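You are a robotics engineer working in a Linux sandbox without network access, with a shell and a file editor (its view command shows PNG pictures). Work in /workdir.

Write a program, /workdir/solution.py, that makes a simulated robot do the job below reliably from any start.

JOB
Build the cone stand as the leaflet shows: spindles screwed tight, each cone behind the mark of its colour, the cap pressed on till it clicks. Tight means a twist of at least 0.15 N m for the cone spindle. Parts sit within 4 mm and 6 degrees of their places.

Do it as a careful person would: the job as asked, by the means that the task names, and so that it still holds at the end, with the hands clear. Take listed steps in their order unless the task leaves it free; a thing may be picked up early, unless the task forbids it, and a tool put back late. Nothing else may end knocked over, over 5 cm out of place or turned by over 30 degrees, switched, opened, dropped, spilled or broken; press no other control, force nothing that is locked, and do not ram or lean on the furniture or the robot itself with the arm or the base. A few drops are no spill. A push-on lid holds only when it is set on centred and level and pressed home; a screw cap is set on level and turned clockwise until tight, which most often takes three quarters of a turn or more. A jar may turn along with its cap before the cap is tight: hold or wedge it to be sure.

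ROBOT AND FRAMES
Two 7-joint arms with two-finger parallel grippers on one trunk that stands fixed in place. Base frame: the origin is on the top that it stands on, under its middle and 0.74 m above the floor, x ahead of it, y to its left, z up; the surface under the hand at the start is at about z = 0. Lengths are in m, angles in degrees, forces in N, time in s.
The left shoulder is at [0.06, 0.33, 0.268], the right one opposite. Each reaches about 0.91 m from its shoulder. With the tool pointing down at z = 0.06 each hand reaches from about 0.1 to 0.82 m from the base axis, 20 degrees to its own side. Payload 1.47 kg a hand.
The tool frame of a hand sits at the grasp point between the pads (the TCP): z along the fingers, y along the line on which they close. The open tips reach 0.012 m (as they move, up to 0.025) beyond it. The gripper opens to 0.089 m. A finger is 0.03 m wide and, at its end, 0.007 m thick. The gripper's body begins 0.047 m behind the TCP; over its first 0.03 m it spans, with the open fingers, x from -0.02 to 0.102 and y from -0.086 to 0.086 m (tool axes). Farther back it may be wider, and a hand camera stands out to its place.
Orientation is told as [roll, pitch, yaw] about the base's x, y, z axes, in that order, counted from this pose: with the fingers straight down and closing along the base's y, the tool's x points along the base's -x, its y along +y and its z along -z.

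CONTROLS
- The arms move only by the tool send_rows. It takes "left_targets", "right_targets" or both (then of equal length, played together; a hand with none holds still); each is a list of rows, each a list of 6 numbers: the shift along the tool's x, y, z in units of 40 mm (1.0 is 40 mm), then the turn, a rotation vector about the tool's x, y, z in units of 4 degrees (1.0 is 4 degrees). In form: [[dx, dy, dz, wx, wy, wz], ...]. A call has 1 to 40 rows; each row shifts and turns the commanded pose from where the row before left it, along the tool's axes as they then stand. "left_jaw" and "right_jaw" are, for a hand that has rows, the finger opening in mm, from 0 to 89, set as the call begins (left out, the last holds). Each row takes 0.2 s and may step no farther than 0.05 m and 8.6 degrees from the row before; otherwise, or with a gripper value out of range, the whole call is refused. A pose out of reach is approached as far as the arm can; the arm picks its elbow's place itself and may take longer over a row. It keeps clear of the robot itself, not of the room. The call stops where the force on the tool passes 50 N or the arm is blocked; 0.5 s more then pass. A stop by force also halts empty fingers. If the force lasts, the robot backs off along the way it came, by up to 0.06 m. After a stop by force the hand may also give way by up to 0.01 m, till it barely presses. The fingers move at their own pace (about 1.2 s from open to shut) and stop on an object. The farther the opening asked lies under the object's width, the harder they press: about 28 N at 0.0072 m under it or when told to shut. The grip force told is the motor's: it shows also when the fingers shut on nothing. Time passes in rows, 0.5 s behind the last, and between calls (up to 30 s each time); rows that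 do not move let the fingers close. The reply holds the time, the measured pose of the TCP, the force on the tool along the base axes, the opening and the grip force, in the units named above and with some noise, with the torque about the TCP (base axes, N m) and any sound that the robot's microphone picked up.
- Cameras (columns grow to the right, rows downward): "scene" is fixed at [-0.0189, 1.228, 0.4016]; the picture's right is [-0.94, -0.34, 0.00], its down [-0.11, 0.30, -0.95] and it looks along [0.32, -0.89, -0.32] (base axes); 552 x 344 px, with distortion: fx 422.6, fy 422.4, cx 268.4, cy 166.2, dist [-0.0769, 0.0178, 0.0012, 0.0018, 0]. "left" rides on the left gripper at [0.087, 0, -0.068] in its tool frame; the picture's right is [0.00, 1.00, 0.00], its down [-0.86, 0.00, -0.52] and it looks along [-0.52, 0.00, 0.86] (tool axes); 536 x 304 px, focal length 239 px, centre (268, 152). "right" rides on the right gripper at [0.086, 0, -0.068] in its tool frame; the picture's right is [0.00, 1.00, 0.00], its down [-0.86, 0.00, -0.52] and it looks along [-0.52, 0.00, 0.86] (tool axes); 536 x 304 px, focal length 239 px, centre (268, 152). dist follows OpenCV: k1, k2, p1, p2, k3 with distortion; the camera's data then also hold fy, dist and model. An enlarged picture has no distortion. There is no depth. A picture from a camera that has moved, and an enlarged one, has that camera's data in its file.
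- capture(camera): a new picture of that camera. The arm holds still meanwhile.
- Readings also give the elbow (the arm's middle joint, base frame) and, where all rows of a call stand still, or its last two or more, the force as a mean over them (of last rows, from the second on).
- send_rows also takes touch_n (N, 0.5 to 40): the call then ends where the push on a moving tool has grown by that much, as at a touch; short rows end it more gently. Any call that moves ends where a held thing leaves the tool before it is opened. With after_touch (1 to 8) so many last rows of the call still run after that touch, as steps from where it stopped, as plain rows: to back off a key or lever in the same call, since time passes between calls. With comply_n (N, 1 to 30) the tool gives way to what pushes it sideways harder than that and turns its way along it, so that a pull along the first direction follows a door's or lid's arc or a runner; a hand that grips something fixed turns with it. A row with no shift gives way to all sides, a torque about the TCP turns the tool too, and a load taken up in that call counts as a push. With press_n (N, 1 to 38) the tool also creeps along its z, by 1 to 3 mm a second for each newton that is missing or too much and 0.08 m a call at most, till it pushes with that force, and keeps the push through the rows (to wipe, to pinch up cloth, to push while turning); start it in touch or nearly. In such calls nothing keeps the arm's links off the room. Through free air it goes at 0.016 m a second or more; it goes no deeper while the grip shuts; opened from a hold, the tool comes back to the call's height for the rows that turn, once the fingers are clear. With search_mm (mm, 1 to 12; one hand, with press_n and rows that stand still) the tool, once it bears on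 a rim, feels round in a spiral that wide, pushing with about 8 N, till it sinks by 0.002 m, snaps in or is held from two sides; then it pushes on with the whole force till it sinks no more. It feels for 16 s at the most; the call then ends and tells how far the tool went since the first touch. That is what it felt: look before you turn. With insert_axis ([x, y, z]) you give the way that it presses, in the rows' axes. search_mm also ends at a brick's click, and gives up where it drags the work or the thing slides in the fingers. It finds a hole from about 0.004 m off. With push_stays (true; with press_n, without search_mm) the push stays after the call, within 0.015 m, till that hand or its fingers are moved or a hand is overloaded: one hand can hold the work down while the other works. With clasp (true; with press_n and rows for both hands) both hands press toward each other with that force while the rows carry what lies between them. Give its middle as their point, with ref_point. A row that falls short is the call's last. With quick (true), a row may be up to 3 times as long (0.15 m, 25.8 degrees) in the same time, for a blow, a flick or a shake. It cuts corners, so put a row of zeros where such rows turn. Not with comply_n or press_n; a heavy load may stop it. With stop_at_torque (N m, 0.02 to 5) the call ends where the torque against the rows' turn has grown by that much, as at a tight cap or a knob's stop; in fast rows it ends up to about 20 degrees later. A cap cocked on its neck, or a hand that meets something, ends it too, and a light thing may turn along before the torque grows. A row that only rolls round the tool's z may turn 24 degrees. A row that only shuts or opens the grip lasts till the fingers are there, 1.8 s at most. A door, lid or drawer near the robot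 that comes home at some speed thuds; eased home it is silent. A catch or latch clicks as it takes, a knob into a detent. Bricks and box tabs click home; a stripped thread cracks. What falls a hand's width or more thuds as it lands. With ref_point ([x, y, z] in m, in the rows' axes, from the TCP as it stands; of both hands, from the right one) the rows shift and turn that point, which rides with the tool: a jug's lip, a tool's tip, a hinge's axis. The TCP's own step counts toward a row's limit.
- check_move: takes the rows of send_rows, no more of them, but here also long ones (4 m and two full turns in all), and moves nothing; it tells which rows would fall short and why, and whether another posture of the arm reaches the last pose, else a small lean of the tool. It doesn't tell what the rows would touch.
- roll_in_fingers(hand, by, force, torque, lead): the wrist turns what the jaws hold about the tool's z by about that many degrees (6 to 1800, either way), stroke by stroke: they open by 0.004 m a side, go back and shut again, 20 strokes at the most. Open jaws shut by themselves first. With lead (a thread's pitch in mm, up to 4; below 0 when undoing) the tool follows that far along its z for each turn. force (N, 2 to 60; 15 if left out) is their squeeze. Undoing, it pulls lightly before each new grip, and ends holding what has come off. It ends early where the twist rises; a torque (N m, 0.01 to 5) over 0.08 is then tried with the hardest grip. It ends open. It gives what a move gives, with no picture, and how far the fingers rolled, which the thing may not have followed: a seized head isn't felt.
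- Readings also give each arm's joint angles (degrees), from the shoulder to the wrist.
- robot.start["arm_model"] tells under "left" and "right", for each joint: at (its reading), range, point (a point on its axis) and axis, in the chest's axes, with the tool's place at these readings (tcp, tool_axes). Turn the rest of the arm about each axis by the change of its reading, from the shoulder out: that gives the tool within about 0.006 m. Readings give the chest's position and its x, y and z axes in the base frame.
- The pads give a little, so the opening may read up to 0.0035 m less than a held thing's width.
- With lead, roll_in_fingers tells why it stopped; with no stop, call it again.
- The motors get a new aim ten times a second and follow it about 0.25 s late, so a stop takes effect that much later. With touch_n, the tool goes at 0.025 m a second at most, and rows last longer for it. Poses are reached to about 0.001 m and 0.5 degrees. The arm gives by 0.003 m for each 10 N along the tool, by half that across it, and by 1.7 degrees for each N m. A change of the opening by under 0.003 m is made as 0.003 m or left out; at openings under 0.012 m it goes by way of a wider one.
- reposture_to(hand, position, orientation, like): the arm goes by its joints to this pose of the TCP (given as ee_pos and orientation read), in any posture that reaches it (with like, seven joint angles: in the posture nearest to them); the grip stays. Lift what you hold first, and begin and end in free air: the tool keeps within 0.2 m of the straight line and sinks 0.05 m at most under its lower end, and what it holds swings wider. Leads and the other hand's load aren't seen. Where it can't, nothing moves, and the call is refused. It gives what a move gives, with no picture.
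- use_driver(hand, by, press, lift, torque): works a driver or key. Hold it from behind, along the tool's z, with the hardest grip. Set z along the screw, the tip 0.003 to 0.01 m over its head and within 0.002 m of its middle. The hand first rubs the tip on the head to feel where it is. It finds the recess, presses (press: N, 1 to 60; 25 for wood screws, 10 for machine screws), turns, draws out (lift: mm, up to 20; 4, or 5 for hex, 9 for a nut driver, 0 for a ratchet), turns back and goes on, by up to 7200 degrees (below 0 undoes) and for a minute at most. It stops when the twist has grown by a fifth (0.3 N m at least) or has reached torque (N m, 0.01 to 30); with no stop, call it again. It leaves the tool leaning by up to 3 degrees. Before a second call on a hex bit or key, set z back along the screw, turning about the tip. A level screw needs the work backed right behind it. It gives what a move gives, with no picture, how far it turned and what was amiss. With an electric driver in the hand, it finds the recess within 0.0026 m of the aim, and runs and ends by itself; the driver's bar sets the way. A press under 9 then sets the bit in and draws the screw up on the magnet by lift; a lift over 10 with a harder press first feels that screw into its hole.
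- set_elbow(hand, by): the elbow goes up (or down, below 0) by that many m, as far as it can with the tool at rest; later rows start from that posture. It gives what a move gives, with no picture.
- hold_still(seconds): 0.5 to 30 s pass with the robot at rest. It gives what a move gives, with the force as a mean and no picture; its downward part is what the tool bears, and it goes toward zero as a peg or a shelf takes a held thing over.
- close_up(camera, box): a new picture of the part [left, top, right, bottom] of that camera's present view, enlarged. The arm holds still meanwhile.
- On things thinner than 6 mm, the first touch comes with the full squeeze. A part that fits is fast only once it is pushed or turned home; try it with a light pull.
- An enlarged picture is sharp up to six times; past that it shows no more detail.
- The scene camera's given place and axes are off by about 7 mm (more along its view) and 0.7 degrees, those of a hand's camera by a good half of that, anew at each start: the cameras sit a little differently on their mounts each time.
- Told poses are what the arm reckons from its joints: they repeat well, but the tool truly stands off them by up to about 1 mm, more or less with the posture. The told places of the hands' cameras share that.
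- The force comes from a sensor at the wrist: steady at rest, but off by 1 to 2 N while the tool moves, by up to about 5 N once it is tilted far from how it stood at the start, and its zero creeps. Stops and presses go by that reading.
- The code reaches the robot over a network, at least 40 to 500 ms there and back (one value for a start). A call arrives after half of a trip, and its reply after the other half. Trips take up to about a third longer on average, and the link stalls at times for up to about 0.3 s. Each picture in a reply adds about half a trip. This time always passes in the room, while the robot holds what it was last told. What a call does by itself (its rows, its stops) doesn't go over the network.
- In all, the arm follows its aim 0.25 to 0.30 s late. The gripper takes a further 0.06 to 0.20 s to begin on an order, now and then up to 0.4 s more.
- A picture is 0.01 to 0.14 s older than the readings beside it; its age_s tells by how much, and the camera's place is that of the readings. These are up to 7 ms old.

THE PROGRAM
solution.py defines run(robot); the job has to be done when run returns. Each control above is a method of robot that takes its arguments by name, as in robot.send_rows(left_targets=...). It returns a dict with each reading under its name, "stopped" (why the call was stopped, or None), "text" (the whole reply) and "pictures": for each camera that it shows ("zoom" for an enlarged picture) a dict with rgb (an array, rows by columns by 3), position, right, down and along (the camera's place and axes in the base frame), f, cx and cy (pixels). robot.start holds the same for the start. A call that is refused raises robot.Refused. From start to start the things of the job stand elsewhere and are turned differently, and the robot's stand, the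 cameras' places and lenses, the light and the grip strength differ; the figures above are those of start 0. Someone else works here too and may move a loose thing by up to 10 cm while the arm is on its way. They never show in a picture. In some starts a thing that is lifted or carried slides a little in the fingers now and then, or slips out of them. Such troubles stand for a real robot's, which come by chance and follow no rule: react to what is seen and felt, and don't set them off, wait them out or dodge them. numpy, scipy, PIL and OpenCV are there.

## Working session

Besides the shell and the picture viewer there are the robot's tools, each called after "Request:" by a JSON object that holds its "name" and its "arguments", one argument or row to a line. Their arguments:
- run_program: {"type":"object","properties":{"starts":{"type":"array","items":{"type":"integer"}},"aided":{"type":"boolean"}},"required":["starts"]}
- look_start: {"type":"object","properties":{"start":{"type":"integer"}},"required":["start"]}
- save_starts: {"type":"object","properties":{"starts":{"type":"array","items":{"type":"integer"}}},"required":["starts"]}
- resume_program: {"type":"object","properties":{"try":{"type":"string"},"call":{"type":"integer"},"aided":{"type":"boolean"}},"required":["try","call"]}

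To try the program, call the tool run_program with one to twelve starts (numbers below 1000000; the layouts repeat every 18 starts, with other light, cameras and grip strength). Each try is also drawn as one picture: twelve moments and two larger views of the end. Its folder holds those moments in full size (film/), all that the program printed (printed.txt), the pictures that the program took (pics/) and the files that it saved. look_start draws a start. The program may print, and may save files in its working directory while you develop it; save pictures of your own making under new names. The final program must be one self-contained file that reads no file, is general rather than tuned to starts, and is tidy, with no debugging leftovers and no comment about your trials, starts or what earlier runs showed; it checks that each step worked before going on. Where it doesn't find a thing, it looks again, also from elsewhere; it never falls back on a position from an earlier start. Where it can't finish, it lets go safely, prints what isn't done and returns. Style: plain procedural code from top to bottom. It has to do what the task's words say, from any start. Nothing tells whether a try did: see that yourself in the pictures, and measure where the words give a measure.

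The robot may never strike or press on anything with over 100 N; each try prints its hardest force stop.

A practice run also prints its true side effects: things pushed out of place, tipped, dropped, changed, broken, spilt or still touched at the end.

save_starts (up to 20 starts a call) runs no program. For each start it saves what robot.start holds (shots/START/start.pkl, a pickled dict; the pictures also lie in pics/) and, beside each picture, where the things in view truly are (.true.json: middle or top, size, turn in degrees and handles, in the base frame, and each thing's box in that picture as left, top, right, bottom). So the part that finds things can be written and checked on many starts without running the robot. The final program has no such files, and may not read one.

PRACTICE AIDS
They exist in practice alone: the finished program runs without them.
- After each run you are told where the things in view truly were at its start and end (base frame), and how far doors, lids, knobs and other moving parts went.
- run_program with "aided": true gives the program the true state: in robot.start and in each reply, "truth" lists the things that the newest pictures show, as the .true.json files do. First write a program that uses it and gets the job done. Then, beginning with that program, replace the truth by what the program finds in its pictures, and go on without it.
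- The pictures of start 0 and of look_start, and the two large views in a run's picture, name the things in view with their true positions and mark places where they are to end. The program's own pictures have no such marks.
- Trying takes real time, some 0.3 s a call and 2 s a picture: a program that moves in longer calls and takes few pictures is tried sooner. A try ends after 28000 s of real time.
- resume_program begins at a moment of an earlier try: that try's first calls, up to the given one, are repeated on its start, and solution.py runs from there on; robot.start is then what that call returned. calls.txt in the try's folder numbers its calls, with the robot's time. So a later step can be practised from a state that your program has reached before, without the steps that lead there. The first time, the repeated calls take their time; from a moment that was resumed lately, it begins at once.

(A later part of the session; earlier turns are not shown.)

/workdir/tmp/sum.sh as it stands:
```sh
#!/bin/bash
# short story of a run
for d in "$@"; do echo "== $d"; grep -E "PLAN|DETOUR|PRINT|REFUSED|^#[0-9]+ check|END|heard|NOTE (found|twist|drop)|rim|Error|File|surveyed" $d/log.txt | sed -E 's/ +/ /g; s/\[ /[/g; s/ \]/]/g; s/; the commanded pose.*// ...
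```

```bash
cd /workdir && W=200 tmp/sum.sh runs/032_start3011 | head -80; wc -l src/*.py
```

```text
== runs/032_start3011
CHECKPOINT 51 surveyed real 332
NOTE drop dish at [225. 484.8 28.3]
PRINT Trouble: the dish slipped out of the fingers.
PLAN pick spindle left tilt 0 cost 0.1 at [266.2 185.7 0.] lean 0 [35. -43. 0. 162. 0. 61. 9.]
PLAN pick spindle left tilt 90 cost 6.9 at [328.5 248.7 13.3] lean 94 [39. -46. -7. 177. -34. 41. -22.]
DETOUR to [361.8 117. 13.3] lean 94 cost 8.4 [7. 0. 30. 145. -4. 38. -39.]
NOTE drop spindle at [294.1 115.4 110.7]
#166 t283 send_r l {targets: 2, jaw: 35.1} p[326.9 124.8 129.5] heard: thud
PRINT Trouble: the spindle slipped out of the fingers.
NOTE found candidates spindle [337. 92.2 20.] [([337.0, 133.0, 10.0], np.float64(0.66)), ([337.0, 133.0, 10.0], np.float64(0.66)), ([337.0, 133.0, 10.0], np.float64(0.66)), ([337.0, 133.0, 10.0], np.f
NOTE found middle [337. 133.2 10.2] lean 94 truth ([337.0, 133.0, 10.0], 6.0, 94)
NOTE found spindle [333. 180.4 13.3] lean 94
PLAN pick spindle left tilt 55 cost 2.4 at [333. 180.4 13.3] lean 94 [52. 21. 2. 115. -20. 80. -21.]
   hops 2  rim [0.3 0.8] sunk 4.1 [2. 1. 0.8]
NOTE drop yellow cone at [330.4 416.7 218.]
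#251 t426 send_r l {targets: 2, jaw: 64.5} p[290.7 442.6 291.6] heard: thud
PRINT Trouble: the yellow cone slipped out of the fingers.
NOTE found candidates yellow cone [290.4 442.5 20.] [([423.0, 379.0, 32.0], np.float64(0.67)), ([423.0, 379.0, 32.0], np.float64(0.67))]
NOTE found middle [423.3 380. 33.6] lean 97 truth ([421.0, 381.0, 34.0], 80.0, 97)
NOTE found yellow cone [346.2 416.7 43.7] lean 97
PLAN pick yellow cone left tilt -65 cost 4.3 at [346.2 416.7 43.7] lean 97 [36. 21. -37. 114. -2. 77. 153.]
NOTE drop upper pole at [368.5 273.5 212.2]
#381 t643 send_r l {targets: 2, jaw: 28.1} p[332.8 303.5 284.6] heard: thud
PRINT Trouble: the upper pole slipped out of the fingers.
NOTE found candidates upper pole [333.7 303.7 20.] [([279.0, 216.0, 15.0], np.float64(0.69)), ([272.0, 216.0, 13.0], np.float64(0.48)), ([332.0, 222.0, 41.0], np.float64(0.43)), ([277.0, 217.0, 10.0],
NOTE found middle [278.5 216.2 14.6] lean 97 truth ([279.0, 216.0, 15.0], 0.0, 97)
NOTE found upper pole [359.1 226.8 25.1] lean 97
PLAN pick upper pole left tilt -135 cost 3.8 at [359.1 226.8 25.1] lean 97 [11. 10. -1. 128. 12. 78. 10.]
DETOUR to [404.3 491. 12.9] lean 92 cost 6.1 [-37. 17. 2. 128. 30. 71. 26.]
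PLAN pick upper pole left tilt -55 cost 3.0 at [405.9 499.5 12.9] lean 92 [126. 39. -101. 158. 2. 38. 98.]
#457 reposture_to {'like': [52, -6, -47, 115, -11, 127, 48]} REFUSED the robot refused: it found no way there; nothing moved
PRINT Trouble: the upper pole has slid between the fingers, or its place has shifted.
PRINT Trouble: the upper pole jams above its place.
PRINT Trouble: the upper pole is not seen in its place.
NOTE found candidates upper pole [224.8 399.8 20.] [([347.0, 313.0, 10.0], np.float64(0.73)), ([347.0, 313.0, 10.0], np.float64(0.73)), ([348.0, 313.0, 20.0], np.float64(0.6)), ([350.0, 325.0, 10.0], 
NOTE found middle [347.3 313.3 10.] lean 92 truth ([347.0, 313.0, 10.0], 76.0, 92)
NOTE found upper pole [367. 392.8 12.9] lean 92
PLAN pick upper pole left tilt -65 cost 5.6 at [367. 392.8 12.9] lean 92 [-28. -35. 57. 163. 3. 42. 96.]
PRINT Trouble: the lower pole is not where it was.
PRINT Trouble: no base is to be seen.
PRINT Trouble: no base is to be seen.
NOTE found base [225. 399.6 0.] lean 0
DETOUR to [193. 698.4 12.9] lean 92 cost 5.5 [-51. 5. -4. 139. -25. 44. 124.]
PLAN pick upper pole left tilt -65 cost 2.8 at [190.5 698. 12.9] lean 92 [23. 20. -68. 130. -7. 54. 120.]
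PRINT Trouble: the upper pole is not seen in its place.
NOTE found candidates upper pole [223.3 399.8 20.] [([177.0, -231.0, 10.0], np.float64(0.44)), ([163.0, 314.0, 74.0], np.float64(0.34)), ([173.0, 319.0, 96.0], np.float64(0.32)), ([222.0, 442.0, 156.0
NOTE found middle [183.2 326.5 70.4] lean 69 truth ([183.0, 327.0, 71.0], 157.0, 68)
NOTE found upper pole [245.7 370.4 40.6] lean 69
PRINT Trouble: there is no way to take the upper pole.
NOTE found candidates upper pole [183.2 326.5 20.] [([216.0, 439.0, 117.0], np.float64(0.34)), ([159.0, 310.0, 80.0], np.float64(0.31)), ([237.0, 454.0, 135.0], np.float64(0.31)), ([218.0, 446.0, 139.
NOTE found middle [182.9 325.6 70.4] lean 69 truth ([183.0, 326.0, 70.0], 157.0, 69)
NOTE found upper pole [244.8 370.8 41.2] lean 69
PRINT Trouble: there is no way to take the upper pole.
NOTE found candidates upper pole [182.9 325.6 20.] [([212.0, 431.0, 107.0], np.float64(0.39)), ([220.0, 436.0, 130.0], np.float64(0.33)), ([148.0, 306.0, 60.0], np.float64(0.27))]
NOTE found candidates upper pole [432.9 325.6 20.] [([105.0, 397.0, 10.0], np.float64(0.35)), ([162.0, 332.0, 70.0], np.float64(0.34)), ([160.0, 306.0, 62.0], np.float64(0.34)), ([152.0, 308.0, 47.0],
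NOTE found candidates upper pole [307.9 542.1 20.] [([139.0, 330.0, 8.0], np.float64(0.55)), ([139.0, 330.0, 8.0], np.float64(0.55)), ([139.0, 330.0, 8.0], np.float64(0.55)), ([142.0, 329.0, 10.0], np
NOTE found middle [140.6 328.8 9.2] lean 92 truth ([142.0, 329.0, 10.0], 1.0, 92)
NOTE found upper pole [139.2 410.7 12.4] lean 92
PLAN shove upper pole cost 18.5 [138.6 441.7 31.2] [139.4 397.7 31.2] lean 35 [-74. -15. -1. 156. 9. 73. 10.]
NOTE found candidates upper pole [141.9 283.9 20.] [([143.0, 291.0, 10.0], np.float64(0.65)), ([143.0, 291.0, 10.0], np.float64(0.65)), ([144.0, 291.0, 20.0], np.float64(0.58)), ([142.0, 314.0, 24.0],
NOTE found middle [142.7 290.8 10.] lean 92 truth ([143.0, 291.0, 10.0], 1.0, 92)
NOTE found upper pole [140.5 372.7 12.9] lean 92
PLAN shove upper pole cost 18.2 [145.6 186.9 31.2] [144.4 230.9 31.2] lean 35 [76. -8. -2. 150. -9. 73. -9.]
NOTE found candidates upper pole [142. 335.1 20.] [([141.0, 328.0, 10.0], np.float64(0.68)), ([141.0, 328.0, 10.0], np.float64(0.68)), ([141.0, 328.0, 10.0], np.float64(0.68)), ([141.0, 328.0, 10.0], 
NOTE found middle [141.1 327.5 10.] lean 92 truth ([141.0, 328.0, 10.0], 2.0, 92)
NOTE found upper pole [138.2 409.4 12.9] lean 92
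PLAN shove upper pole cost 18.3 [152.6 236.8 42.2] [151. 280.8 42.2] lean 40 [53. -8. -1. 150. -3. 78. -29.]
NOTE found candidates upper pole [139. 364.8 20.] [([141.0, 337.0, 10.0], np.float64(0.71)), ([140.0, 343.0, 24.0], np.float64(0.48)), ([140.0, 360.0, 22.0], np.float64(0.47)), ([142.0, 336.0, 10.0], 
NOTE found middle [140.7 337. 10.] lean 92 truth ([141.0, 337.0, 10.0], 2.0, 92)
NOTE found upper pole [137.6 418.9 12.9] lean 92
PLAN shove upper pole cost 20.7 [136.4 449.9 31.2] [138.1 405.9 31.2] lean 35 [-74. -14. -2. 155. 9. 73. 10.]
NOTE found candidates upper pole [142.3 292.8 20.] [([142.0, 299.0, 10.0], np.float64(0.68)), ([142.0, 299.0, 10.0], np.float64(0.67)), ([142.0, 299.0, 10.0], np.float64(0.67)), ([142.0, 299.0, 10.0],
NOTE found middle [141.8 299.3 10.] lean 92 truth ([142.0, 299.0, 10.0], 2.0, 92)
NOTE found upper pole [138.4 381.2 12.9] lean 92
PRINT Trouble: there is no way to take the upper pole.
NOTE found candidates upper pole [141.8 299.3 20.] [([142.0, 299.0, 10.0], np.float64(0.69)), ([142.0, 299.0, 10.0], np.float64(0.69)), ([142.0, 298.0, 21.0], np.float64(0.6)), ([141.0, 322.0, 22.0], 
NOTE found middle [141.5 299.2 10.] lean 92 truth ([142.0, 299.0, 10.0], 2.0, 92)
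NOTE found upper pole [138.1 381. 12.9] lean 92
PRINT Trouble: there is no way to take the upper pole.
   212 src/10_shapes.py
   245 src/20_arm.py
   176 src/30_move.py
   222 src/40_vision.py
   147 src/50_find.py
   213 src/55_look.py
   197 src/57_fallen.py
   301 src/60_plan.py
   167 src/70_handle.py
   512 src/80_job.py
  2392 total
```

```bash
cd /workdir && cat tmp/sum.sh; cat dev/build.sh; cat dev/drop.py; cat dev/e_rec.py; ls runs/032_start3011
```

```text
#!/bin/bash
# short story of a run
for d in "$@"; do echo "== $d"; grep -E "PLAN|DETOUR|PRINT|REFUSED|^#[0-9]+ check|END|heard|NOTE (found|twist|drop)|rim|Error|File|surveyed" $d/log.txt | sed -E 's/ +/ /g; s/\[ /[/g; s/ \]/]/g; s/; the commanded pose.*//; s/ F\[.*(heard|STOP)/ \1/' | awk '/^ rim/{n++;last=$0;next} {if(n>1)print "   hops",n,last; n=0; print}' | grep -vE "PLAN pick (dish|yellow cone|red cone|lower pole|upper pole|bar|cap) [a-z]+ tilt -?[12]?0 cost [01]\." | cut -c1-${W:-150}; done
#!/bin/bash
# usage: build.sh final | build.sh dev [extra files...]   (RESUME=path for a resumed run)
cd /workdir
if [ "$1" = final ]; then cat src/*.py > solution.py
else shift; { cat src/*.py; echo "RESUME = '$RESUME'"; cat "$@" /dev/null; cat dev/wrap.py; cat dev/post.py 2>/dev/null; } > solution.py; fi
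python3 -c "import ast;ast.parse(open('/workdir/solution.py').read())" && wc -l solution.py
# ---- dev only: lets a carried thing go on purpose, to practise the recovery
DROP = SimpleNamespace(left=None, rng=None, count=0, happened=None, rate={}, most=99)
def drop_seed():
    DROP.rng = np.random.default_rng(int(np.asarray(state.robot.start['pictures']['scene']['rgb']).sum()) if 'scene' in state.robot.start.get('pictures', {}) else 1)
def do_drop(hand, toward):
    load = state.loads[hand]; DROP.left = None; DROP.count += 1; DROP.happened = load.thing
    say('NOTE drop', load.thing.kind, 'at', mm(middle(load.thing)))
    a = state.aims[hand]; d = toward[:3, 3] - a[:3, 3]; d = d / max(norm(d), 1e-6) * min(norm(d), 0.05)
    state.loads[hand] = None
    _send(hand, [shift(*d * k / 2) @ a for k in (1, 2)], jaw=gap(hand) + 0.012)
    _send(hand, [state.aims[hand]] * 3)
    _send(hand, [state.aims[hand]], jaw=0)
    if gap(hand) > 0.006: _send(hand, [state.aims[hand]], jaw=load.opening); _send(hand, [raised(state.aims[hand], .04)]); _send(hand, [state.aims[hand]], jaw=0)
    state.loads[hand] = load
    check_load(hand)
_send = send
def send(hand, goals, jaw=None, **options):
    if state.loads[hand] and DROP.left is not None:
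        way = np.cumsum([apart(a, b) for a, b in zip([state.aims[hand]] + goals, goals)])
        if way[-1] > DROP.left:
            k = int(np.searchsorted(way, DROP.left))
            if k: _send(hand, goals[:k], jaw, **options)
            do_drop(hand, goals[-1] if 'touch_n' not in options else state.aims[hand])
        if DROP.left is not None: DROP.left -= way[-1]
    return _send(hand, goals, jaw, **options)
_reposture = reposture
def reposture(hand, pose, angles, splits=3):
    if state.loads[hand] and DROP.left is not None:
        d = apart(tcp(hand), pose)
        if d > DROP.left:
            q = joints(hand) + (angles - joints(hand)) * DROP.left / d
            _reposture(hand, forward(hand, q)[1][0], q)
            do_drop(hand, pose)
        if DROP.left is not None: DROP.left -= d
    return _reposture(hand, pose, angles, splits)
_pick0 = pick
def pick(thing, pickup):
    if DROP.rng is None: drop_seed()
    reach = 0.1 + norm((middle(thing) - middle(state.base))[:2]) + {'dish': .25, 'spindle': .25, 'red cone': .3, 'yellow cone': .3, 'lower pole': .1, 'upper pole': .2, 'bar': .35, 'cap': .35}[thing.kind]
    DROP.left = DROP.rng.uniform(0.03, reach) if DROP.count < DROP.most and DROP.rng.random() < DROP.rate.get(thing.kind, 0) else None
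    _pick0(thing, pickup)
DROP.rate = {'dish': .35, 'spindle': .25, 'yellow cone': .3, 'red cone': .3, 'lower pole': .35, 'upper pole': .35, 'bar': .45, 'cap': .45}; DROP.most = 7
def true_of(thing, near):
    name = {'dish': 'cone dish', 'spindle': 'cone spindle', 'red cone': 'thread cone', 'yellow cone': 'thread cone', 'bar': 'thread guide bar', 'cap': 'pole cap'}.get(thing.kind, thing.kind)
    mine = [t for t in (DEV.truth or []) if t['name'] == name]
    others = [middle(t) for t in standing_things() if t is not thing and t.kind.split()[-1] == thing.kind.split()[-1] and not t.kind.endswith('pole')]
    mine = [t for t in mine if all(norm(np.array(t['centre']) - o) > 0.015 for o in others)]
    t = min(mine, key=lambda t: norm((np.array(t['centre']) - near)[:2]), default=None)
    return t and (mm(t['centre']).tolist(), t['yaw'], t['tilt'])
def tighten(spindle): spindle.twist = 1
_find_part = find_part
def find_part(thing):
    checkpoint('before find ' + thing.kind)
    try: pose = _find_part(thing)
    except Failed:
        say('NOTE found nothing; truth', true_of(thing, middle(thing))); raise
    t = new_thing(thing.kind, pose)
    say('NOTE found middle', mm(middle(t)), 'lean', round(lean(pose)), 'truth', true_of(thing, middle(t)))
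    return pose
_candidates = candidates
def candidates(kind, point):
    r = _candidates(kind, point)
    say('NOTE found candidates', kind, mm(point), [(mm(middle(t)).round().tolist(), round(t.evidence, 2)) for t in r])
    return r
c051.pkl
c082.pkl
c1024.pkl
c1056.pkl
c1088.pkl
c1120.pkl
c1152.pkl
c119.pkl
c148.pkl
c177.pkl
c233.pkl
c261.pkl
c313.pkl
c341.pkl
c367.pkl
c392.pkl
c532.pkl
c697.pkl
c737.pkl
c778.pkl
c876.pkl
c914.pkl
c951.pkl
c989.pkl
calls.txt
film
film.png
log.txt
o000.jpg
o001.jpg
o002.jpg
o003.jpg
o004.jpg
o005.jpg
o006.jpg
o007.jpg
o008.jpg
o009.jpg
o010.jpg
o011.jpg
o012.jpg
o013.jpg
o014.jpg
o015.jpg
o016.jpg
o017.jpg
o018.jpg
o019.jpg
o020.jpg
o021.jpg
o022.jpg
o023.jpg
o024.jpg
o025.jpg
o026.jpg
o027.jpg
o028.jpg
o029.jpg
o030.jpg
o031.jpg
o032.jpg
o033.jpg
o034.jpg
o035.jpg
o036.jpg
o037.jpg
o038.jpg
o039.jpg
o040.jpg
o041.jpg
o042.jpg
o043.jpg
o044.jpg
o045.jpg
o046.jpg
o047.jpg
o048.jpg
o049.jpg
o050.jpg
o051.jpg
o052.jpg
o053.jpg
o054.jpg
o055.jpg
o056.jpg
o057.jpg
o058.jpg
o059.jpg
o060.jpg
o061.jpg
o062.jpg
o063.jpg
o064.jpg
o065.jpg
o066.jpg
o067.jpg
o068.jpg
o069.jpg
o070.jpg
o071.jpg
o072.jpg
o073.jpg
o074.jpg
o075.jpg
o076.jpg
o077.jpg
o078.jpg
o079.jpg
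o080.jpg
o081.jpg
o082.jpg
o083.jpg
o084.jpg
o085.jpg
o086.jpg
o087.jpg
o088.jpg
o089.jpg
o090.jpg
o091.jpg
o092.jpg
o093.jpg
o094.jpg
o095.jpg
o096.jpg
o097.jpg
o098.jpg
o099.jpg
o100.jpg
o101.jpg
o102.jpg
o103.jpg
o104.jpg
o105.jpg
o106.jpg
o107.jpg
o108.jpg
o109.jpg
o110.jpg
o111.jpg
o112.jpg
o113.jpg
o114.jpg
o115.jpg
o116.jpg
o117.jpg
o118.jpg
o119.jpg
o120.jpg
o121.jpg
o122.jpg
o123.jpg
o124.jpg
o125.jpg
o126.jpg
o127.jpg
o128.jpg
o129.jpg
o130.jpg
o131.jpg
o132.jpg
o133.jpg
o134.jpg
o135.jpg
o136.jpg
o137.jpg
o138.jpg
o139.jpg
o140.jpg
o141.jpg
o142.jpg
o143.jpg
o144.jpg
o145.jpg
o146.jpg
o147.jpg
o148.jpg
o149.jpg
o150.jpg
o151.jpg
o152.jpg
o153.jpg
o154.jpg
o155.jpg
o156.jpg
o157.jpg
o158.jpg
o159.jpg
o160.jpg
o161.jpg
o162.jpg
o163.jpg
o164.jpg
o165.jpg
o166.jpg
o167.jpg
o168.jpg
o169.jpg
o170.jpg
o171.jpg
o172.jpg
o173.jpg
o174.jpg
o175.jpg
o176.jpg
o177.jpg
o178.jpg
o179.jpg
o180.jpg
o181.jpg
o182.jpg
o183.jpg
o184.jpg
o185.jpg
o186.jpg
o187.jpg
o188.jpg
o189.jpg
o190.jpg
o191.jpg
o192.jpg
o193.jpg
o194.jpg
o195.jpg
o196.jpg
o197.jpg
o198.jpg
o199.jpg
o200.jpg
o201.jpg
o202.jpg
o203.jpg
o204.jpg
o205.jpg
o206.jpg
o207.jpg
o208.jpg
o209.jpg
o210.jpg
o211.jpg
o212.jpg
o213.jpg
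o214.jpg
o215.jpg
o216.jpg
o217.jpg
o218.jpg
o219.jpg
o220.jpg
o221.jpg
o222.jpg
o223.jpg
o224.jpg
o225.jpg
o226.jpg
o227.jpg
o228.jpg
o229.jpg
o230.jpg
o231.jpg
o232.jpg
o233.jpg
o234.jpg
o235.jpg
o236.jpg
o237.jpg
o238.jpg
o239.jpg
o240.jpg
o241.jpg
o242.jpg
o243.jpg
o244.jpg
o245.jpg
pics
printed.txt
solution.py
v000.pkl
v001.pkl
v002.pkl
v003.pkl
v004.pkl
v005.pkl
v006.pkl
v007.pkl
v008.pkl
v009.pkl
v010.pkl
v011.pkl
v012.pkl
v013.pkl
v014.pkl
v015.pkl
v016.pkl
v017.pkl
v018.pkl
v019.pkl
v020.pkl
v021.pkl
v022.pkl
v023.pkl
v024.pkl
v025.pkl
v026.pkl
v027.pkl
v028.pkl
v029.pkl
v030.pkl
v031.pkl
v032.pkl
v033.pkl
v034.pkl
v035.pkl
v036.pkl
v037.pkl
v038.pkl
v039.pkl
v040.pkl
v041.pkl
v042.pkl
v043.pkl
v044.pkl
v045.pkl
v046.pkl
v047.pkl
v048.pkl
v049.pkl
v050.pkl
v051.pkl
v052.pkl
v053.pkl
v054.pkl
v055.pkl
v056.pkl
v057.pkl
v058.pkl
v059.pkl
v060.pkl
v061.pkl
v062.pkl
v063.pkl
v064.pkl
v065.pkl
v066.pkl
v067.pkl
v068.pkl
v069.pkl
v070.pkl
v071.pkl
v072.pkl
v073.pkl
v074.pkl
v075.pkl
v076.pkl
v077.pkl
v078.pkl
v079.pkl
v080.pkl
v081.pkl
v082.pkl
v083.pkl
v084.pkl
v085.pkl
v086.pkl
v087.pkl
v088.pkl
v089.pkl
v090.pkl
v091.pkl
v092.pkl
v093.pkl
v094.pkl
v095.pkl
v096.pkl
v097.pkl
v098.pkl
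v099.pkl
v100.pkl
v101.pkl
v102.pkl
v103.pkl
v104.pkl
v105.pkl
v106.pkl
v107.pkl
v108.pkl
v109.pkl
v110.pkl
v111.pkl
v112.pkl
v113.pkl
v114.pkl
v115.pkl
v116.pkl
v117.pkl
v118.pkl
v119.pkl
v120.pkl
v121.pkl
v122.pkl
v123.pkl
v124.pkl
v125.pkl
v126.pkl
v127.pkl
v128.pkl
v129.pkl
v130.pkl
v131.pkl
v132.pkl
v133.pkl
v134.pkl
v135.pkl
v136.pkl
v137.pkl
v138.pkl
v139.pkl
v140.pkl
v141.pkl
v142.pkl
v143.pkl
v144.pkl
v145.pkl
v146.pkl
v147.pkl
v148.pkl
v149.pkl
v150.pkl
v151.pkl
v152.pkl
v153.pkl
v154.pkl
v155.pkl
v156.pkl
v157.pkl
v158.pkl
v159.pkl
v160.pkl
v161.pkl
v162.pkl
v163.pkl
v164.pkl
v165.pkl
v166.pkl
v167.pkl
v168.pkl
v169.pkl
v170.pkl
v171.pkl
v172.pkl
v173.pkl
v174.pkl
v175.pkl
v176.pkl
v177.pkl
v178.pkl
v179.pkl
v180.pkl
v181.pkl
v182.pkl
v183.pkl
v184.pkl
v185.pkl
v186.pkl
v187.pkl
v188.pkl
v189.pkl
v190.pkl
v191.pkl
v192.pkl
v193.pkl
v194.pkl
v195.pkl
v196.pkl
v197.pkl
v198.pkl
v199.pkl
v200.pkl
v201.pkl
v202.pkl
v203.pkl
v204.pkl
v205.pkl
v206.pkl
v207.pkl
v208.pkl
v209.pkl
v210.pkl
v211.pkl
v212.pkl
v213.pkl
v214.pkl
v215.pkl
v216.pkl
v217.pkl
v218.pkl
v219.pkl
v220.pkl
v221.pkl
v222.pkl
v223.pkl
v224.pkl
v225.pkl
v226.pkl
v227.pkl
v228.pkl
v229.pkl
v230.pkl
v231.pkl
v232.pkl
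v233.pkl
v234.pkl
v235.pkl
v236.pkl
v237.pkl
v238.pkl
v239.pkl
v240.pkl
v241.pkl
v242.pkl
v243.pkl
v244.pkl
v245.pkl
v246.pkl
v247.pkl
v248.pkl
v249.pkl
v250.pkl
v251.pkl
v252.pkl
v253.pkl
v254.pkl
v255.pkl
v256.pkl
v257.pkl
v258.pkl
v259.pkl
v260.pkl
v261.pkl
v262.pkl
v263.pkl
v264.pkl
v265.pkl
v266.pkl
v267.pkl
v268.pkl
v269.pkl
v270.pkl
v271.pkl
v272.pkl
v273.pkl
v274.pkl
v275.pkl
v276.pkl
v277.pkl
v278.pkl
v279.pkl
v280.pkl
v281.pkl
v282.pkl
v283.pkl
v284.pkl
v285.pkl
v286.pkl
v287.pkl
v288.pkl
v289.pkl
v290.pkl
v291.pkl
v292.pkl
v293.pkl
v294.pkl
v295.pkl
v296.pkl
v297.pkl
v298.pkl
v299.pkl
v300.pkl
v301.pkl
v302.pkl
v303.pkl
v304.pkl
v305.pkl
v306.pkl
v307.pkl
v308.pkl
```

```bash
cd /workdir && cat src/80_job.py
```

```text
# ---------------------------------------------------------------- putting parts in their places

def fit(carrier, height, entry):
    """What a part sits on, at which height, and how far above that it first meets it (in mm)."""
    return SimpleNamespace(carrier=carrier, height=height / 1000, entry=entry / 1000)


FITS = {"dish": fit("base", SLAB_TOP, 24), "spindle": fit("base", 32, 12.4),
        "red cone": fit("base", 20, 107), "yellow cone": fit("base", 20, 107),
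        "lower pole": fit("base", SLAB_TOP, 34), "upper pole": fit("lower pole", 122, 28),
        "bar": fit("upper pole", 140, 24), "cap": fit("upper pole", 156, 8)}
LOOK_HEIGHT = 0.045


def carrier_of(kind):
    return all_of(FITS[kind].carrier)[0]


def place_of(kind, side):
    """The pose that the part is to have, with its x axis along the base."""
    carrier = carrier_of(kind).pose
    quarter = 90 * round(heading((inv(carrier) @ state.base.pose)[:, 0]) / 90)
    return carrier @ turn(z=quarter) @ shift(side * STUD_X / 1000, 0, FITS[kind].height)


def part_at(kind, side):
    return next((thing for thing in all_of(kind) if thing.carrier and thing.side == side), None)


def loose(kind):
    return [thing for thing in all_of(kind) if not thing.carrier and not thing.lost]


def plan_fitting(thing, choices, side):
    """The best way to bring the thing to its place with one of these grasps, or None."""
    place = place_of(thing.kind, side)
    goals = [place @ turn(z=spin) for spin in range(0, 360, GRIPS[thing.kind].spin)]
    plan = best_transfer(thing, [choice for choice in choices if choice.may_fit], goals,
                         FITS[thing.kind].entry + LOOK_HEIGHT)
    if plan:
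        plan.spin = inv(place) @ plan.goal
    return plan


def make_room(kind):
    """Moves a part to an open place now if the hand could hardly come at it beside the finished stand."""
    thing = all_of(kind)[0]
    state.things.append(new_thing("finished stand", state.base.pose))
    is_easy_later = taking_cost(thing, thing.pose) < 4.2
    state.things.pop()
    plan = not is_easy_later and plan_detour(thing, pickups(thing), thing.pose)
    if plan:
        carry(thing, plan)


def fitting_cost(thing, pose, side):
    """How hard it would be to bring the thing to its place from this pose."""
    before, thing.pose = thing.pose, pose
    plan = plan_fitting(thing, pickups(thing), side)
    thing.pose = before
    return plan.cost if plan else np.inf


def ways_to_take(things, side):
    """Plans as (cost, thing, plan, preparation). One without a preparation brings the thing straight to its place."""
    options = [(thing, pickups(thing)) for thing in things]
    plans = [(plan.cost, thing, plan, None) for thing, choices in options
             for plan in [plan_fitting(thing, choices, side)] if plan]
    straight = min((cost for cost, *_ in plans), default=np.inf)
    if straight > 5:
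        plans += [(plan.cost + 0.5 + 3 * thing.detours, thing, plan, carry) for thing, choices in options
                  for plan in [plan_detour(thing, choices, thing.pose)]
                  if plan and fitting_cost(thing, plan.goal, side) + 2 <= straight]
    if all(cost > 9 for cost, *_ in plans):
        plans += [(plan.cost / 2 + 8 + 3 * thing.detours, thing, plan, shove) for thing in things if thing.detours < 6
                  for plan in [plan_shove(thing)] if plan]
    if all(cost > 14 for cost, *_ in plans):
        cones = [cone for cone in loose("red cone") + loose("yellow cone") if cone.detours < 2
                 and any(0 < norm((middle(cone) - middle(thing))[:2]) < 0.15 for thing in things)]
        plans += [(plan.cost / 2 + 12 + 3 * cone.detours, cone, plan, carry) for cone in cones
                  for plan in [plan_detour(cone, pickups(cone), cone.pose)] if plan]
    return plans


def take_part(kind, side):
    """Gets a part into the hand so that it can go to its place, setting it up anew if that is easier.

    Of two alike, one that has come to lie on something is taken first.
    """
    for hand, load in state.loads.items():
        if load:
            load.tries += 1
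            plan = measure_load(hand) and load.tries < 3 and plan_fitting(load.thing, [load], side)
            if plan and plan.cost < 6 and load.thing.kind == kind:
                return plan
            put_aside(hand)
    for _ in range(5):
        things = [thing for thing in loose(kind) if not is_on_table(thing)] or loose(kind)
        plans = ways_to_take(things, side)
        if not plans:
            for thing in things:
                thing.lost = True
            break
        _, thing, plan, preparation = min(plans, key=lambda way: way[0] + apart(way[1].pose, state.base.pose) / 0.1)
        if not preparation:
            pick(thing, plan.pickup)
            return plan
        preparation(thing, plan)
    raise Failed("there is no way to take the %s" % kind)


def step_aside(hand, thing):
    """Moves the hand sideways, if need be, till its load does not hide the thing."""
    load, start, options = state.loads[hand], state.aims[hand], []
    for side in (0, 0.04, -0.04, 0.08, -0.08):
        pose = start @ shift(y=side)
        angles = posture(hand, pose, joints(hand))
        if not side or (angles is not None and path_clearance(hand, angles, line_of(start, pose)) > 0.012):
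            load.thing.pose = pose @ inv(load.grasp)
            options.append((min(outline(thing, blank_view(hand, pose)).share, 0.45), -abs(side), side))
    check_load(hand)
    if max(options)[2]:
        move(hand, start @ shift(y=max(options)[2]))


def measure_carrier(hand, kind):
    """Measures anew what a part of this kind is to sit on."""
    carrier = carrier_of(kind)
    before, points = carrier.pose, features(carrier)
    if carrier is state.base:
        frame, spread = before, [0.002, 0.002, 0, 0, 0, 0.7]
    else:
        frame, spread = state.base.pose @ shift(z=0.035), [0.0005, 0.0005, 0.0005, 0.7, 0.7, 1.2]
    view = take(hand, points[points[:, 2] > points[:, 2].max() - 0.06], 0.025)
    sighting = match(carrier, view, frame, spread, [0.006, 0.006, 0, 0, 0, 0])
    measured, carrier.pose = carrier.pose, before
    if sighting.shown >= 30 and sighting.support < 0.4:
        state.base.lost = True
        raise Failed("the %s is not where it was" % carrier.kind)
    sight = camera(view)[:3, 3] - before[:3, 3]
    is_from_above = sight[2] > 0.6 * norm(sight)
    if sighting.shown >= 30 and (is_from_above or carrier is not state.base or apart(measured, before) > 0.004):
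        put(carrier, measured)


def hops(hand, goal, entry):
    """Lowers the held part at its place and tells how far it got past the rim.

    Asked again, it lifts the part and tries the likeliest spot that is left. A small dip means that the hole is near.
    """
    load = state.loads[hand]
    thing = load.thing
    spots = np.mgrid[-0.005:0.005:41j, -0.005:0.005:41j].reshape(2, -1).T
    sight = (middle(thing) - (tcp(hand) @ state.mounts[hand])[:3, 3])[:2]
    along = spots @ sight / norm(sight)
    chance = np.exp(-0.5 * ((spots ** 2).sum(1) - 0.6 * along ** 2) / 0.001 ** 2)
    if move(hand, raised(goal, entry + 0.005) @ load.grasp, 0.005, touch_n=5)["stopped"]:
        raise Failed("the %s met something above its place" % thing.kind)
    depths = []
    for _ in range(60):
        offset = spots[cv2.blur(chance.reshape(41, 41), (3, 3)).argmax()]
        height = max(thing.pose[2, 3] - goal[2, 3], entry - 0.001) + 0.002
        over = shift(*offset, height) @ goal @ load.grasp
        send(hand, [raised(state.aims[hand], max(0, (over - state.aims[hand])[2, 3])), over, over])
        lower(hand, height - entry + 0.006)
        landed = (thing.pose - goal)[:3, 3]
        if landed[2] > entry + 0.004:
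            raise Failed("the %s met something above its place" % thing.kind)
        depths.append(entry - landed[2])
        yield depths[-1]
        distance = norm(spots - landed[:2], axis=1)
        chance *= 1 - 0.9 * np.exp(-(distance / 0.0007) ** 4)
        if depths[-1] > np.median(depths) + 0.0006:
            chance *= 1 + 20 * np.exp(-(distance / 0.001) ** 4)
    raise Failed("the %s does not go into its place" % thing.kind)


def slide_home(hand, goal, entry):
    """Finds the hole or peg with the held part and lets the part down to its seat, giving way where it sticks."""
    thing = state.loads[hand].thing
    rest = steady_force(hand)
    next(sunk for sunk in hops(hand, goal, entry) if sunk > 0.004)
    for stops in range(8):
        lower(hand, max(thing.pose[2, 3] - goal[2, 3], 0) + 0.002, 4)
        if stops == 2:
            measure_load(hand)
        if thing.pose[2, 3] - goal[2, 3] < 0.003:
            return
        push = steady_force(hand) - rest
        move(hand, shift(*np.clip(push[:2] / 3000, -0.001, 0.001), 0.001) @ tcp(hand))
    raise Failed("the %s jams above its place" % thing.kind)


def settle_in(thing, side):
    """Looks, from up to three sides, whether a part that is not in sight elsewhere sits in its place."""
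    hand, kind = state.main, thing.kind
    place = place_of(kind, side)
    for pose in itertools.chain([None], itertools.islice(overlooks(hand, place[:3, 3]), 2)):
        if pose is not None:
            travel(hand, pose)
        probe = new_thing(kind, place)
        spread = [0.001, 0.001, 0.004, 1, 1, 2 * (GRIPS[kind].spin >= 90)]
        sighting = match(probe, take(hand, features(probe)), place, spread, [0.002, 0.002, 0.008, 0, 0, 0])
        off = inv(place) @ probe.pose
        highest = 0.004 + (FITS[kind].entry if kind in ("spindle", "cap") else 0)
        if sighting.shown >= 40 and sighting.support > 0.5 and off[2, 3] < highest and lean(off) < 5:
            thing.pose, thing.carrier, thing.side, thing.lost = place, carrier_of(kind), side, False
            return True
    return False


def put_on(kind, side):
    hand, entry = state.main, FITS[kind].entry
    plan = take_part(kind, side)
    load = state.loads[hand]
    planned = plan.goal @ load.grasp
    state.tried.append(planned)
    travel(hand, raised(planned, plan.rise), plan.angles)
    if not measure_load(hand):
        raise Failed("the %s cannot be made out between the fingers" % kind)
    step_aside(hand, carrier_of(kind))
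    measure_carrier(hand, kind)
    goal = place_of(kind, side) @ plan.spin
    if not is_like(goal @ load.grasp, planned, 0.008, 4):
        raise Failed("the %s has slid between the fingers, or its place has shifted" % kind)
    state.retreats[hand] = raised(goal @ load.grasp, plan.rise)
    move_freely(hand, state.retreats[hand])
    if kind == "spindle":
        start_thread(hand, goal, entry)
    elif kind == "cap":
        push_on(hand, goal, entry)
    else:
        slide_home(hand, goal, entry)
    let_go(hand)
    load.thing.lost = True
    retreat(hand)
    if not settle_in(load.thing, side):
        raise Failed("the %s is not seen in its place" % kind)
    state.tried.pop()


# ---------------------------------------------------------------- screwing and pressing

PITCH = 0.00125
TIGHT, WELL_TIGHT = 0.15, 0.21
PULL = 30


def start_thread(hand, goal, entry):
    """Sets the held spindle over its stud, where the thread keeps it upright."""
    next(sunk for sunk in hops(hand, goal, entry) if sunk > 0.002)
    lower(hand, 0.003)


def sweep(hand, centre, room, sign):
    """How far the hand can turn that way about its own axis."""
    arm, angle = state.arms[hand], 0
    while abs(angle) < 110:
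        further = angle + 10 * sign
        if (abs(joints(hand)[6] + further * arm.signs[6] * arm.tool[2, 2]) > 150
                or clearance(moved_balls(centre @ turn(z=further), hand_balls(0.03)), room) < 0.012):
            break
        angle = further
    return angle


def roll(hand, centre, end, step, pitch=0.0, **options):
    """Turns the hand about its axis to this angle from the centre pose. Tells whether something stopped it."""
    start = rotation_vector(inv(centre) @ state.aims[hand])[2]
    poses = [centre @ turn(z=angle) @ shift(z=(angle - start) * pitch / 360)
             for angle in np.linspace(start, end, int(abs(end - start) / step) + 2)]
    return bool(send(hand, poses, **options)["stopped"])


def twist(hand, spindle):
    """The moment on the hand about the spindle's axis."""
    return state.reading[hand + "_moment"][2] + np.cross((tcp(hand) - spindle.pose)[:3, 3], force(hand))[2]


def turned_with(spindle, pose, angle):
    """The pose as it goes round clockwise with the spindle."""
    return spindle.pose @ turn(z=-angle) @ inv(spindle.pose) @ pose


def reach_for(spindle, pickup):
    """Brings the open fingers round a spindle that is on its stud."""
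    hand = state.main
    state.tried.append(spindle.pose @ pickup.grasp)
    travel(hand, spindle.pose @ pickup.grasp @ shift(z=-BACK_OFF), pickup.angles)
    set_jaw(hand, pickup.opening)
    measure_carrier(hand, "spindle")
    state.retreats[hand] = tcp(hand)
    if not creep(hand, spindle.pose @ pickup.grasp, 0.005):
        raise Failed("the fingers met something on the way to the spindle")


def shut_on(hand, spindle):
    set_jaw(hand, 0)
    if gap(hand) < 0.012:
        spindle.carrier, spindle.lost, spindle.twist = None, True, 0
        raise Failed("the spindle is not between the fingers")


def pull_tight(hand, spindle):
    """Grips the spindle and turns on in small steps. Notes the twist that two of the readings reached."""
    act("hold_still", seconds=0.5)
    rest, twists = twist(hand, spindle), [0, 0]
    shut_on(hand, spindle)
    for _ in range(PULL // 3):
        send(hand, [turned_with(spindle, state.aims[hand], 3)])
        twists = sorted(twists + [twist(hand, spindle) - rest])
        if twists[-2] > 1.6 * TIGHT:
            break
    spindle.twist = max(spindle.twist, twists[-2])


def leave(hand):
    state.tried.pop()
    state.retreats[hand] = tcp(hand) @ shift(z=-BACK_OFF)
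    retreat(hand)
    measure_carrier(hand, "spindle")


def screw_down(spindle):
    """Screws the spindle down from above, stroke by stroke, and pulls it as tight as that grip can."""
    hand = state.main
    pickup = next((pickup for pickup in pickups(spindle) if pickup.tilt == 0), None)
    if not pickup:
        raise Failed("the hand cannot come at the spindle from above")
    reach_for(spindle, pickup)
    centre, spindle.twist, is_down, pulls = spindle.pose @ pickup.grasp, 0, False, 0
    first, last = (sweep(hand, centre, surroundings(spindle)[2], sign) for sign in (-1, 1))
    for _ in range(4000 // (last - first) if last - first > PULL else 0):
        roll(hand, centre, first, 23)
        if is_down:
            pull_tight(hand, spindle)
            is_down = spindle.twist > TIGHT / 2
            pulls += is_down
        else:
            shut_on(hand, spindle)
            is_down = roll(hand, centre, last, 14, PITCH, stop_at_torque=0.1)
        set_jaw(hand, 0.028)
        if spindle.twist > WELL_TIGHT or pulls > 1:
            return leave(hand)
    raise Failed("the spindle does not screw down")


def pull_by_knurl(spindle):
    """Takes the spindle from the side at its thick end, where the fingers have more leverage, and pulls on."""
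    hand = state.main
    things, _, room = surroundings(spindle)
    for pickup in sorted(grasps_by(spindle, holds_round(24, [12], 20), 56), key=lambda pickup: pickup.cost):
        way = [turned_with(spindle, spindle.pose @ pickup.grasp, angle) for angle in range(0, PULL + 1, 10)]
        angles = [posture(hand, pose, pickup.angles) for pose in way]
        if all(a is not None and np.abs(a - pickup.angles).max() < 60 and clearance(arm_balls(hand, a), things) > 0.012
               and hand_room(pose, pickup.opening, pickup.width, room, []) > 0.002 for pose, a in zip(way, angles)):
            reach_for(spindle, pickup)
            pull_tight(hand, spindle)
            set_jaw(hand, pickup.opening)
            return leave(hand)


def tighten(spindle):
    if spindle.twist < 1.1 * TIGHT:
        screw_down(spindle)
        if spindle.twist < WELL_TIGHT:
            pull_by_knurl(spindle)
    if spindle.twist < 1.1 * TIGHT:
        raise Failed("the spindle does not get tight")
    print("The spindle is tight at %.2f N m." % spindle.twist)


def has_clicked():
    sounds = [line for line in state.reading["text"].splitlines() if line.startswith("heard")]
    return any("snap" in line or "click" in line for line in sounds)


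def push_down(hand, thing, most):
    """Pushes down millimetre by millimetre, up to that force. A click marks the thing as done."""
    rest = force(hand)[2]
    for _ in range(30):
        send(hand, [raised(state.aims[hand], -0.001)])
        thing.done |= has_clicked()
        if force(hand)[2] - rest > (min(most, 12) if thing.done else most):
            break
    send(hand, [raised(tcp(hand), 0.0005)])


def push_on(hand, goal, entry):
    """Sets the held cap on the pole's tip and pushes it as hard as the fingers hold it."""
    cap = state.loads[hand].thing
    for sunk in hops(hand, goal, entry):
        if sunk > 0.0015:
            push_down(hand, cap, 15)
            if cap.done or cap.pose[2, 3] - goal[2, 3] < entry / 2:
                return


def press_home(cap):
    """Presses on the cap with the shut fingertips till it clicks."""
    hand = state.main
    yaw = bearing(hand, middle(cap)) + 180
    over = shift(*middle(cap)[:2], top(cap) + finger_tip(0) + 0.01) @ turn(z=yaw) @ DOWN
    travel(hand, raised(over, 0.04))
    set_jaw(hand, 0)
    state.retreats[hand] = tcp(hand)
    move(hand, over, 0.005, touch_n=3)
    lower(hand, 0.009)
    push_down(hand, cap, 32)
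    retreat(hand)
    if not cap.done:
        raise Failed("no click was heard")


# ---------------------------------------------------------------- the job

def begin(robot):
    vars(state).clear()
    state.robot, state.reading = robot, robot.start
    state.things, state.bulges, state.tried, state.greys = [], [], [], {}
    state.loads, state.retreats = dict.fromkeys(HANDS), dict.fromkeys(HANDS)
    state.aims = {hand: tcp(hand) for hand in HANDS}
    state.arms = {hand: straight_arm(robot.start["arm_model"][hand], robot.start["chest position"]) for hand in HANDS}
    state.mounts = {hand: mount_of(hand, robot.start["pictures"][hand]) for hand in HANDS}
    state.lenses = {hand: new_view(hand, robot.start["pictures"][hand]) for hand in HANDS}
    state.red_side = 1


def open_steps():
    """The leaflet's steps that are not done yet, in its order."""
    steps = [("dish", 1), ("dish", -1), ("spindle", -1), ("spindle", 1), ("yellow cone", -state.red_side),
             ("red cone", state.red_side), ("lower pole", 0), ("upper pole", 0), ("bar", 0), ("cap", 0)]
    return [step for step in steps if not (part_at(*step) and part_at(*step).done)]


def recover(kind, side=None):
    """Takes the hands out of the work, and finds the base, the cones and the parts of this kind if they are lost."""
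    for hand in HANDS:
        if state.retreats[hand] is not None and not state.loads[hand]:
            set_jaw(hand, max(gap(hand), 0.03))
        retreat(hand)
    for thing in [state.base] + all_of("red cone") + all_of("yellow cone") + all_of(kind):
        may_be_in = thing.kind == kind and side is not None and not part_at(kind, side)
        if thing.lost and not (may_be_in and settle_in(thing, side)):
            find_again(thing)


def prepare(kind):
    recover(kind)
    for hand in HANDS:
        put_aside(hand)
    make_room(kind)


def do_step(kind, side):
    recover(kind, side)
    if not part_at(kind, side):
        put_on(kind, side)
    part = part_at(kind, side)
    if kind == "spindle":
        tighten(part)
    if kind == "cap" and not part.done:
        press_home(part)
    part.done = True


def persist(tries, action, *arguments):
    """Does the action, beginning anew when it fails. Tells whether it was done."""
    return any(attempt(action, *arguments) for _ in range(tries))


def inspect():
    """Looks over the stand. A part that is not seen in its place, also on a closer look, counts as not done."""
    hand = state.main
    views = [look_from(hand, pose) for pose in itertools.islice(overlooks(hand, middle(state.base)), 3)]
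    for part in state.things:
        if part.carrier:
            sightings = [match_resting(new_thing(part.kind, part.pose), view, 0.004) for view in views]
            supports = [sighting.support for sighting in sightings if sighting.share > 0.3 and sighting.shown >= 20]
            if supports and max(supports) < 0.3 and not settle_in(part, part.side):
                part.carrier, part.lost, part.done = None, True, False


def stand_back(hand):
    """Lets go of what is still held and takes the hand clear of the work."""
    retreat(hand)
    put_aside(hand)
    rise(hand)
    if hand == state.main:
        park(hand)


def build():
    for _ in range(2):
        while open_steps():
            if not persist(16, do_step, *open_steps()[0]):
                return
        persist(2, inspect)
        if not open_steps():
            return


def run(robot):
    begin(robot)
    if persist(3, survey):
        for kind in ("bar", "cap"):
            persist(3, prepare, kind)
        build()
        for hand in HANDS:
            persist(3, stand_back, hand)
    for kind, side in open_steps():
        print("Not done: the %s%s." % (kind, ("", " on the second stud", " on the first stud")[side]))
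```

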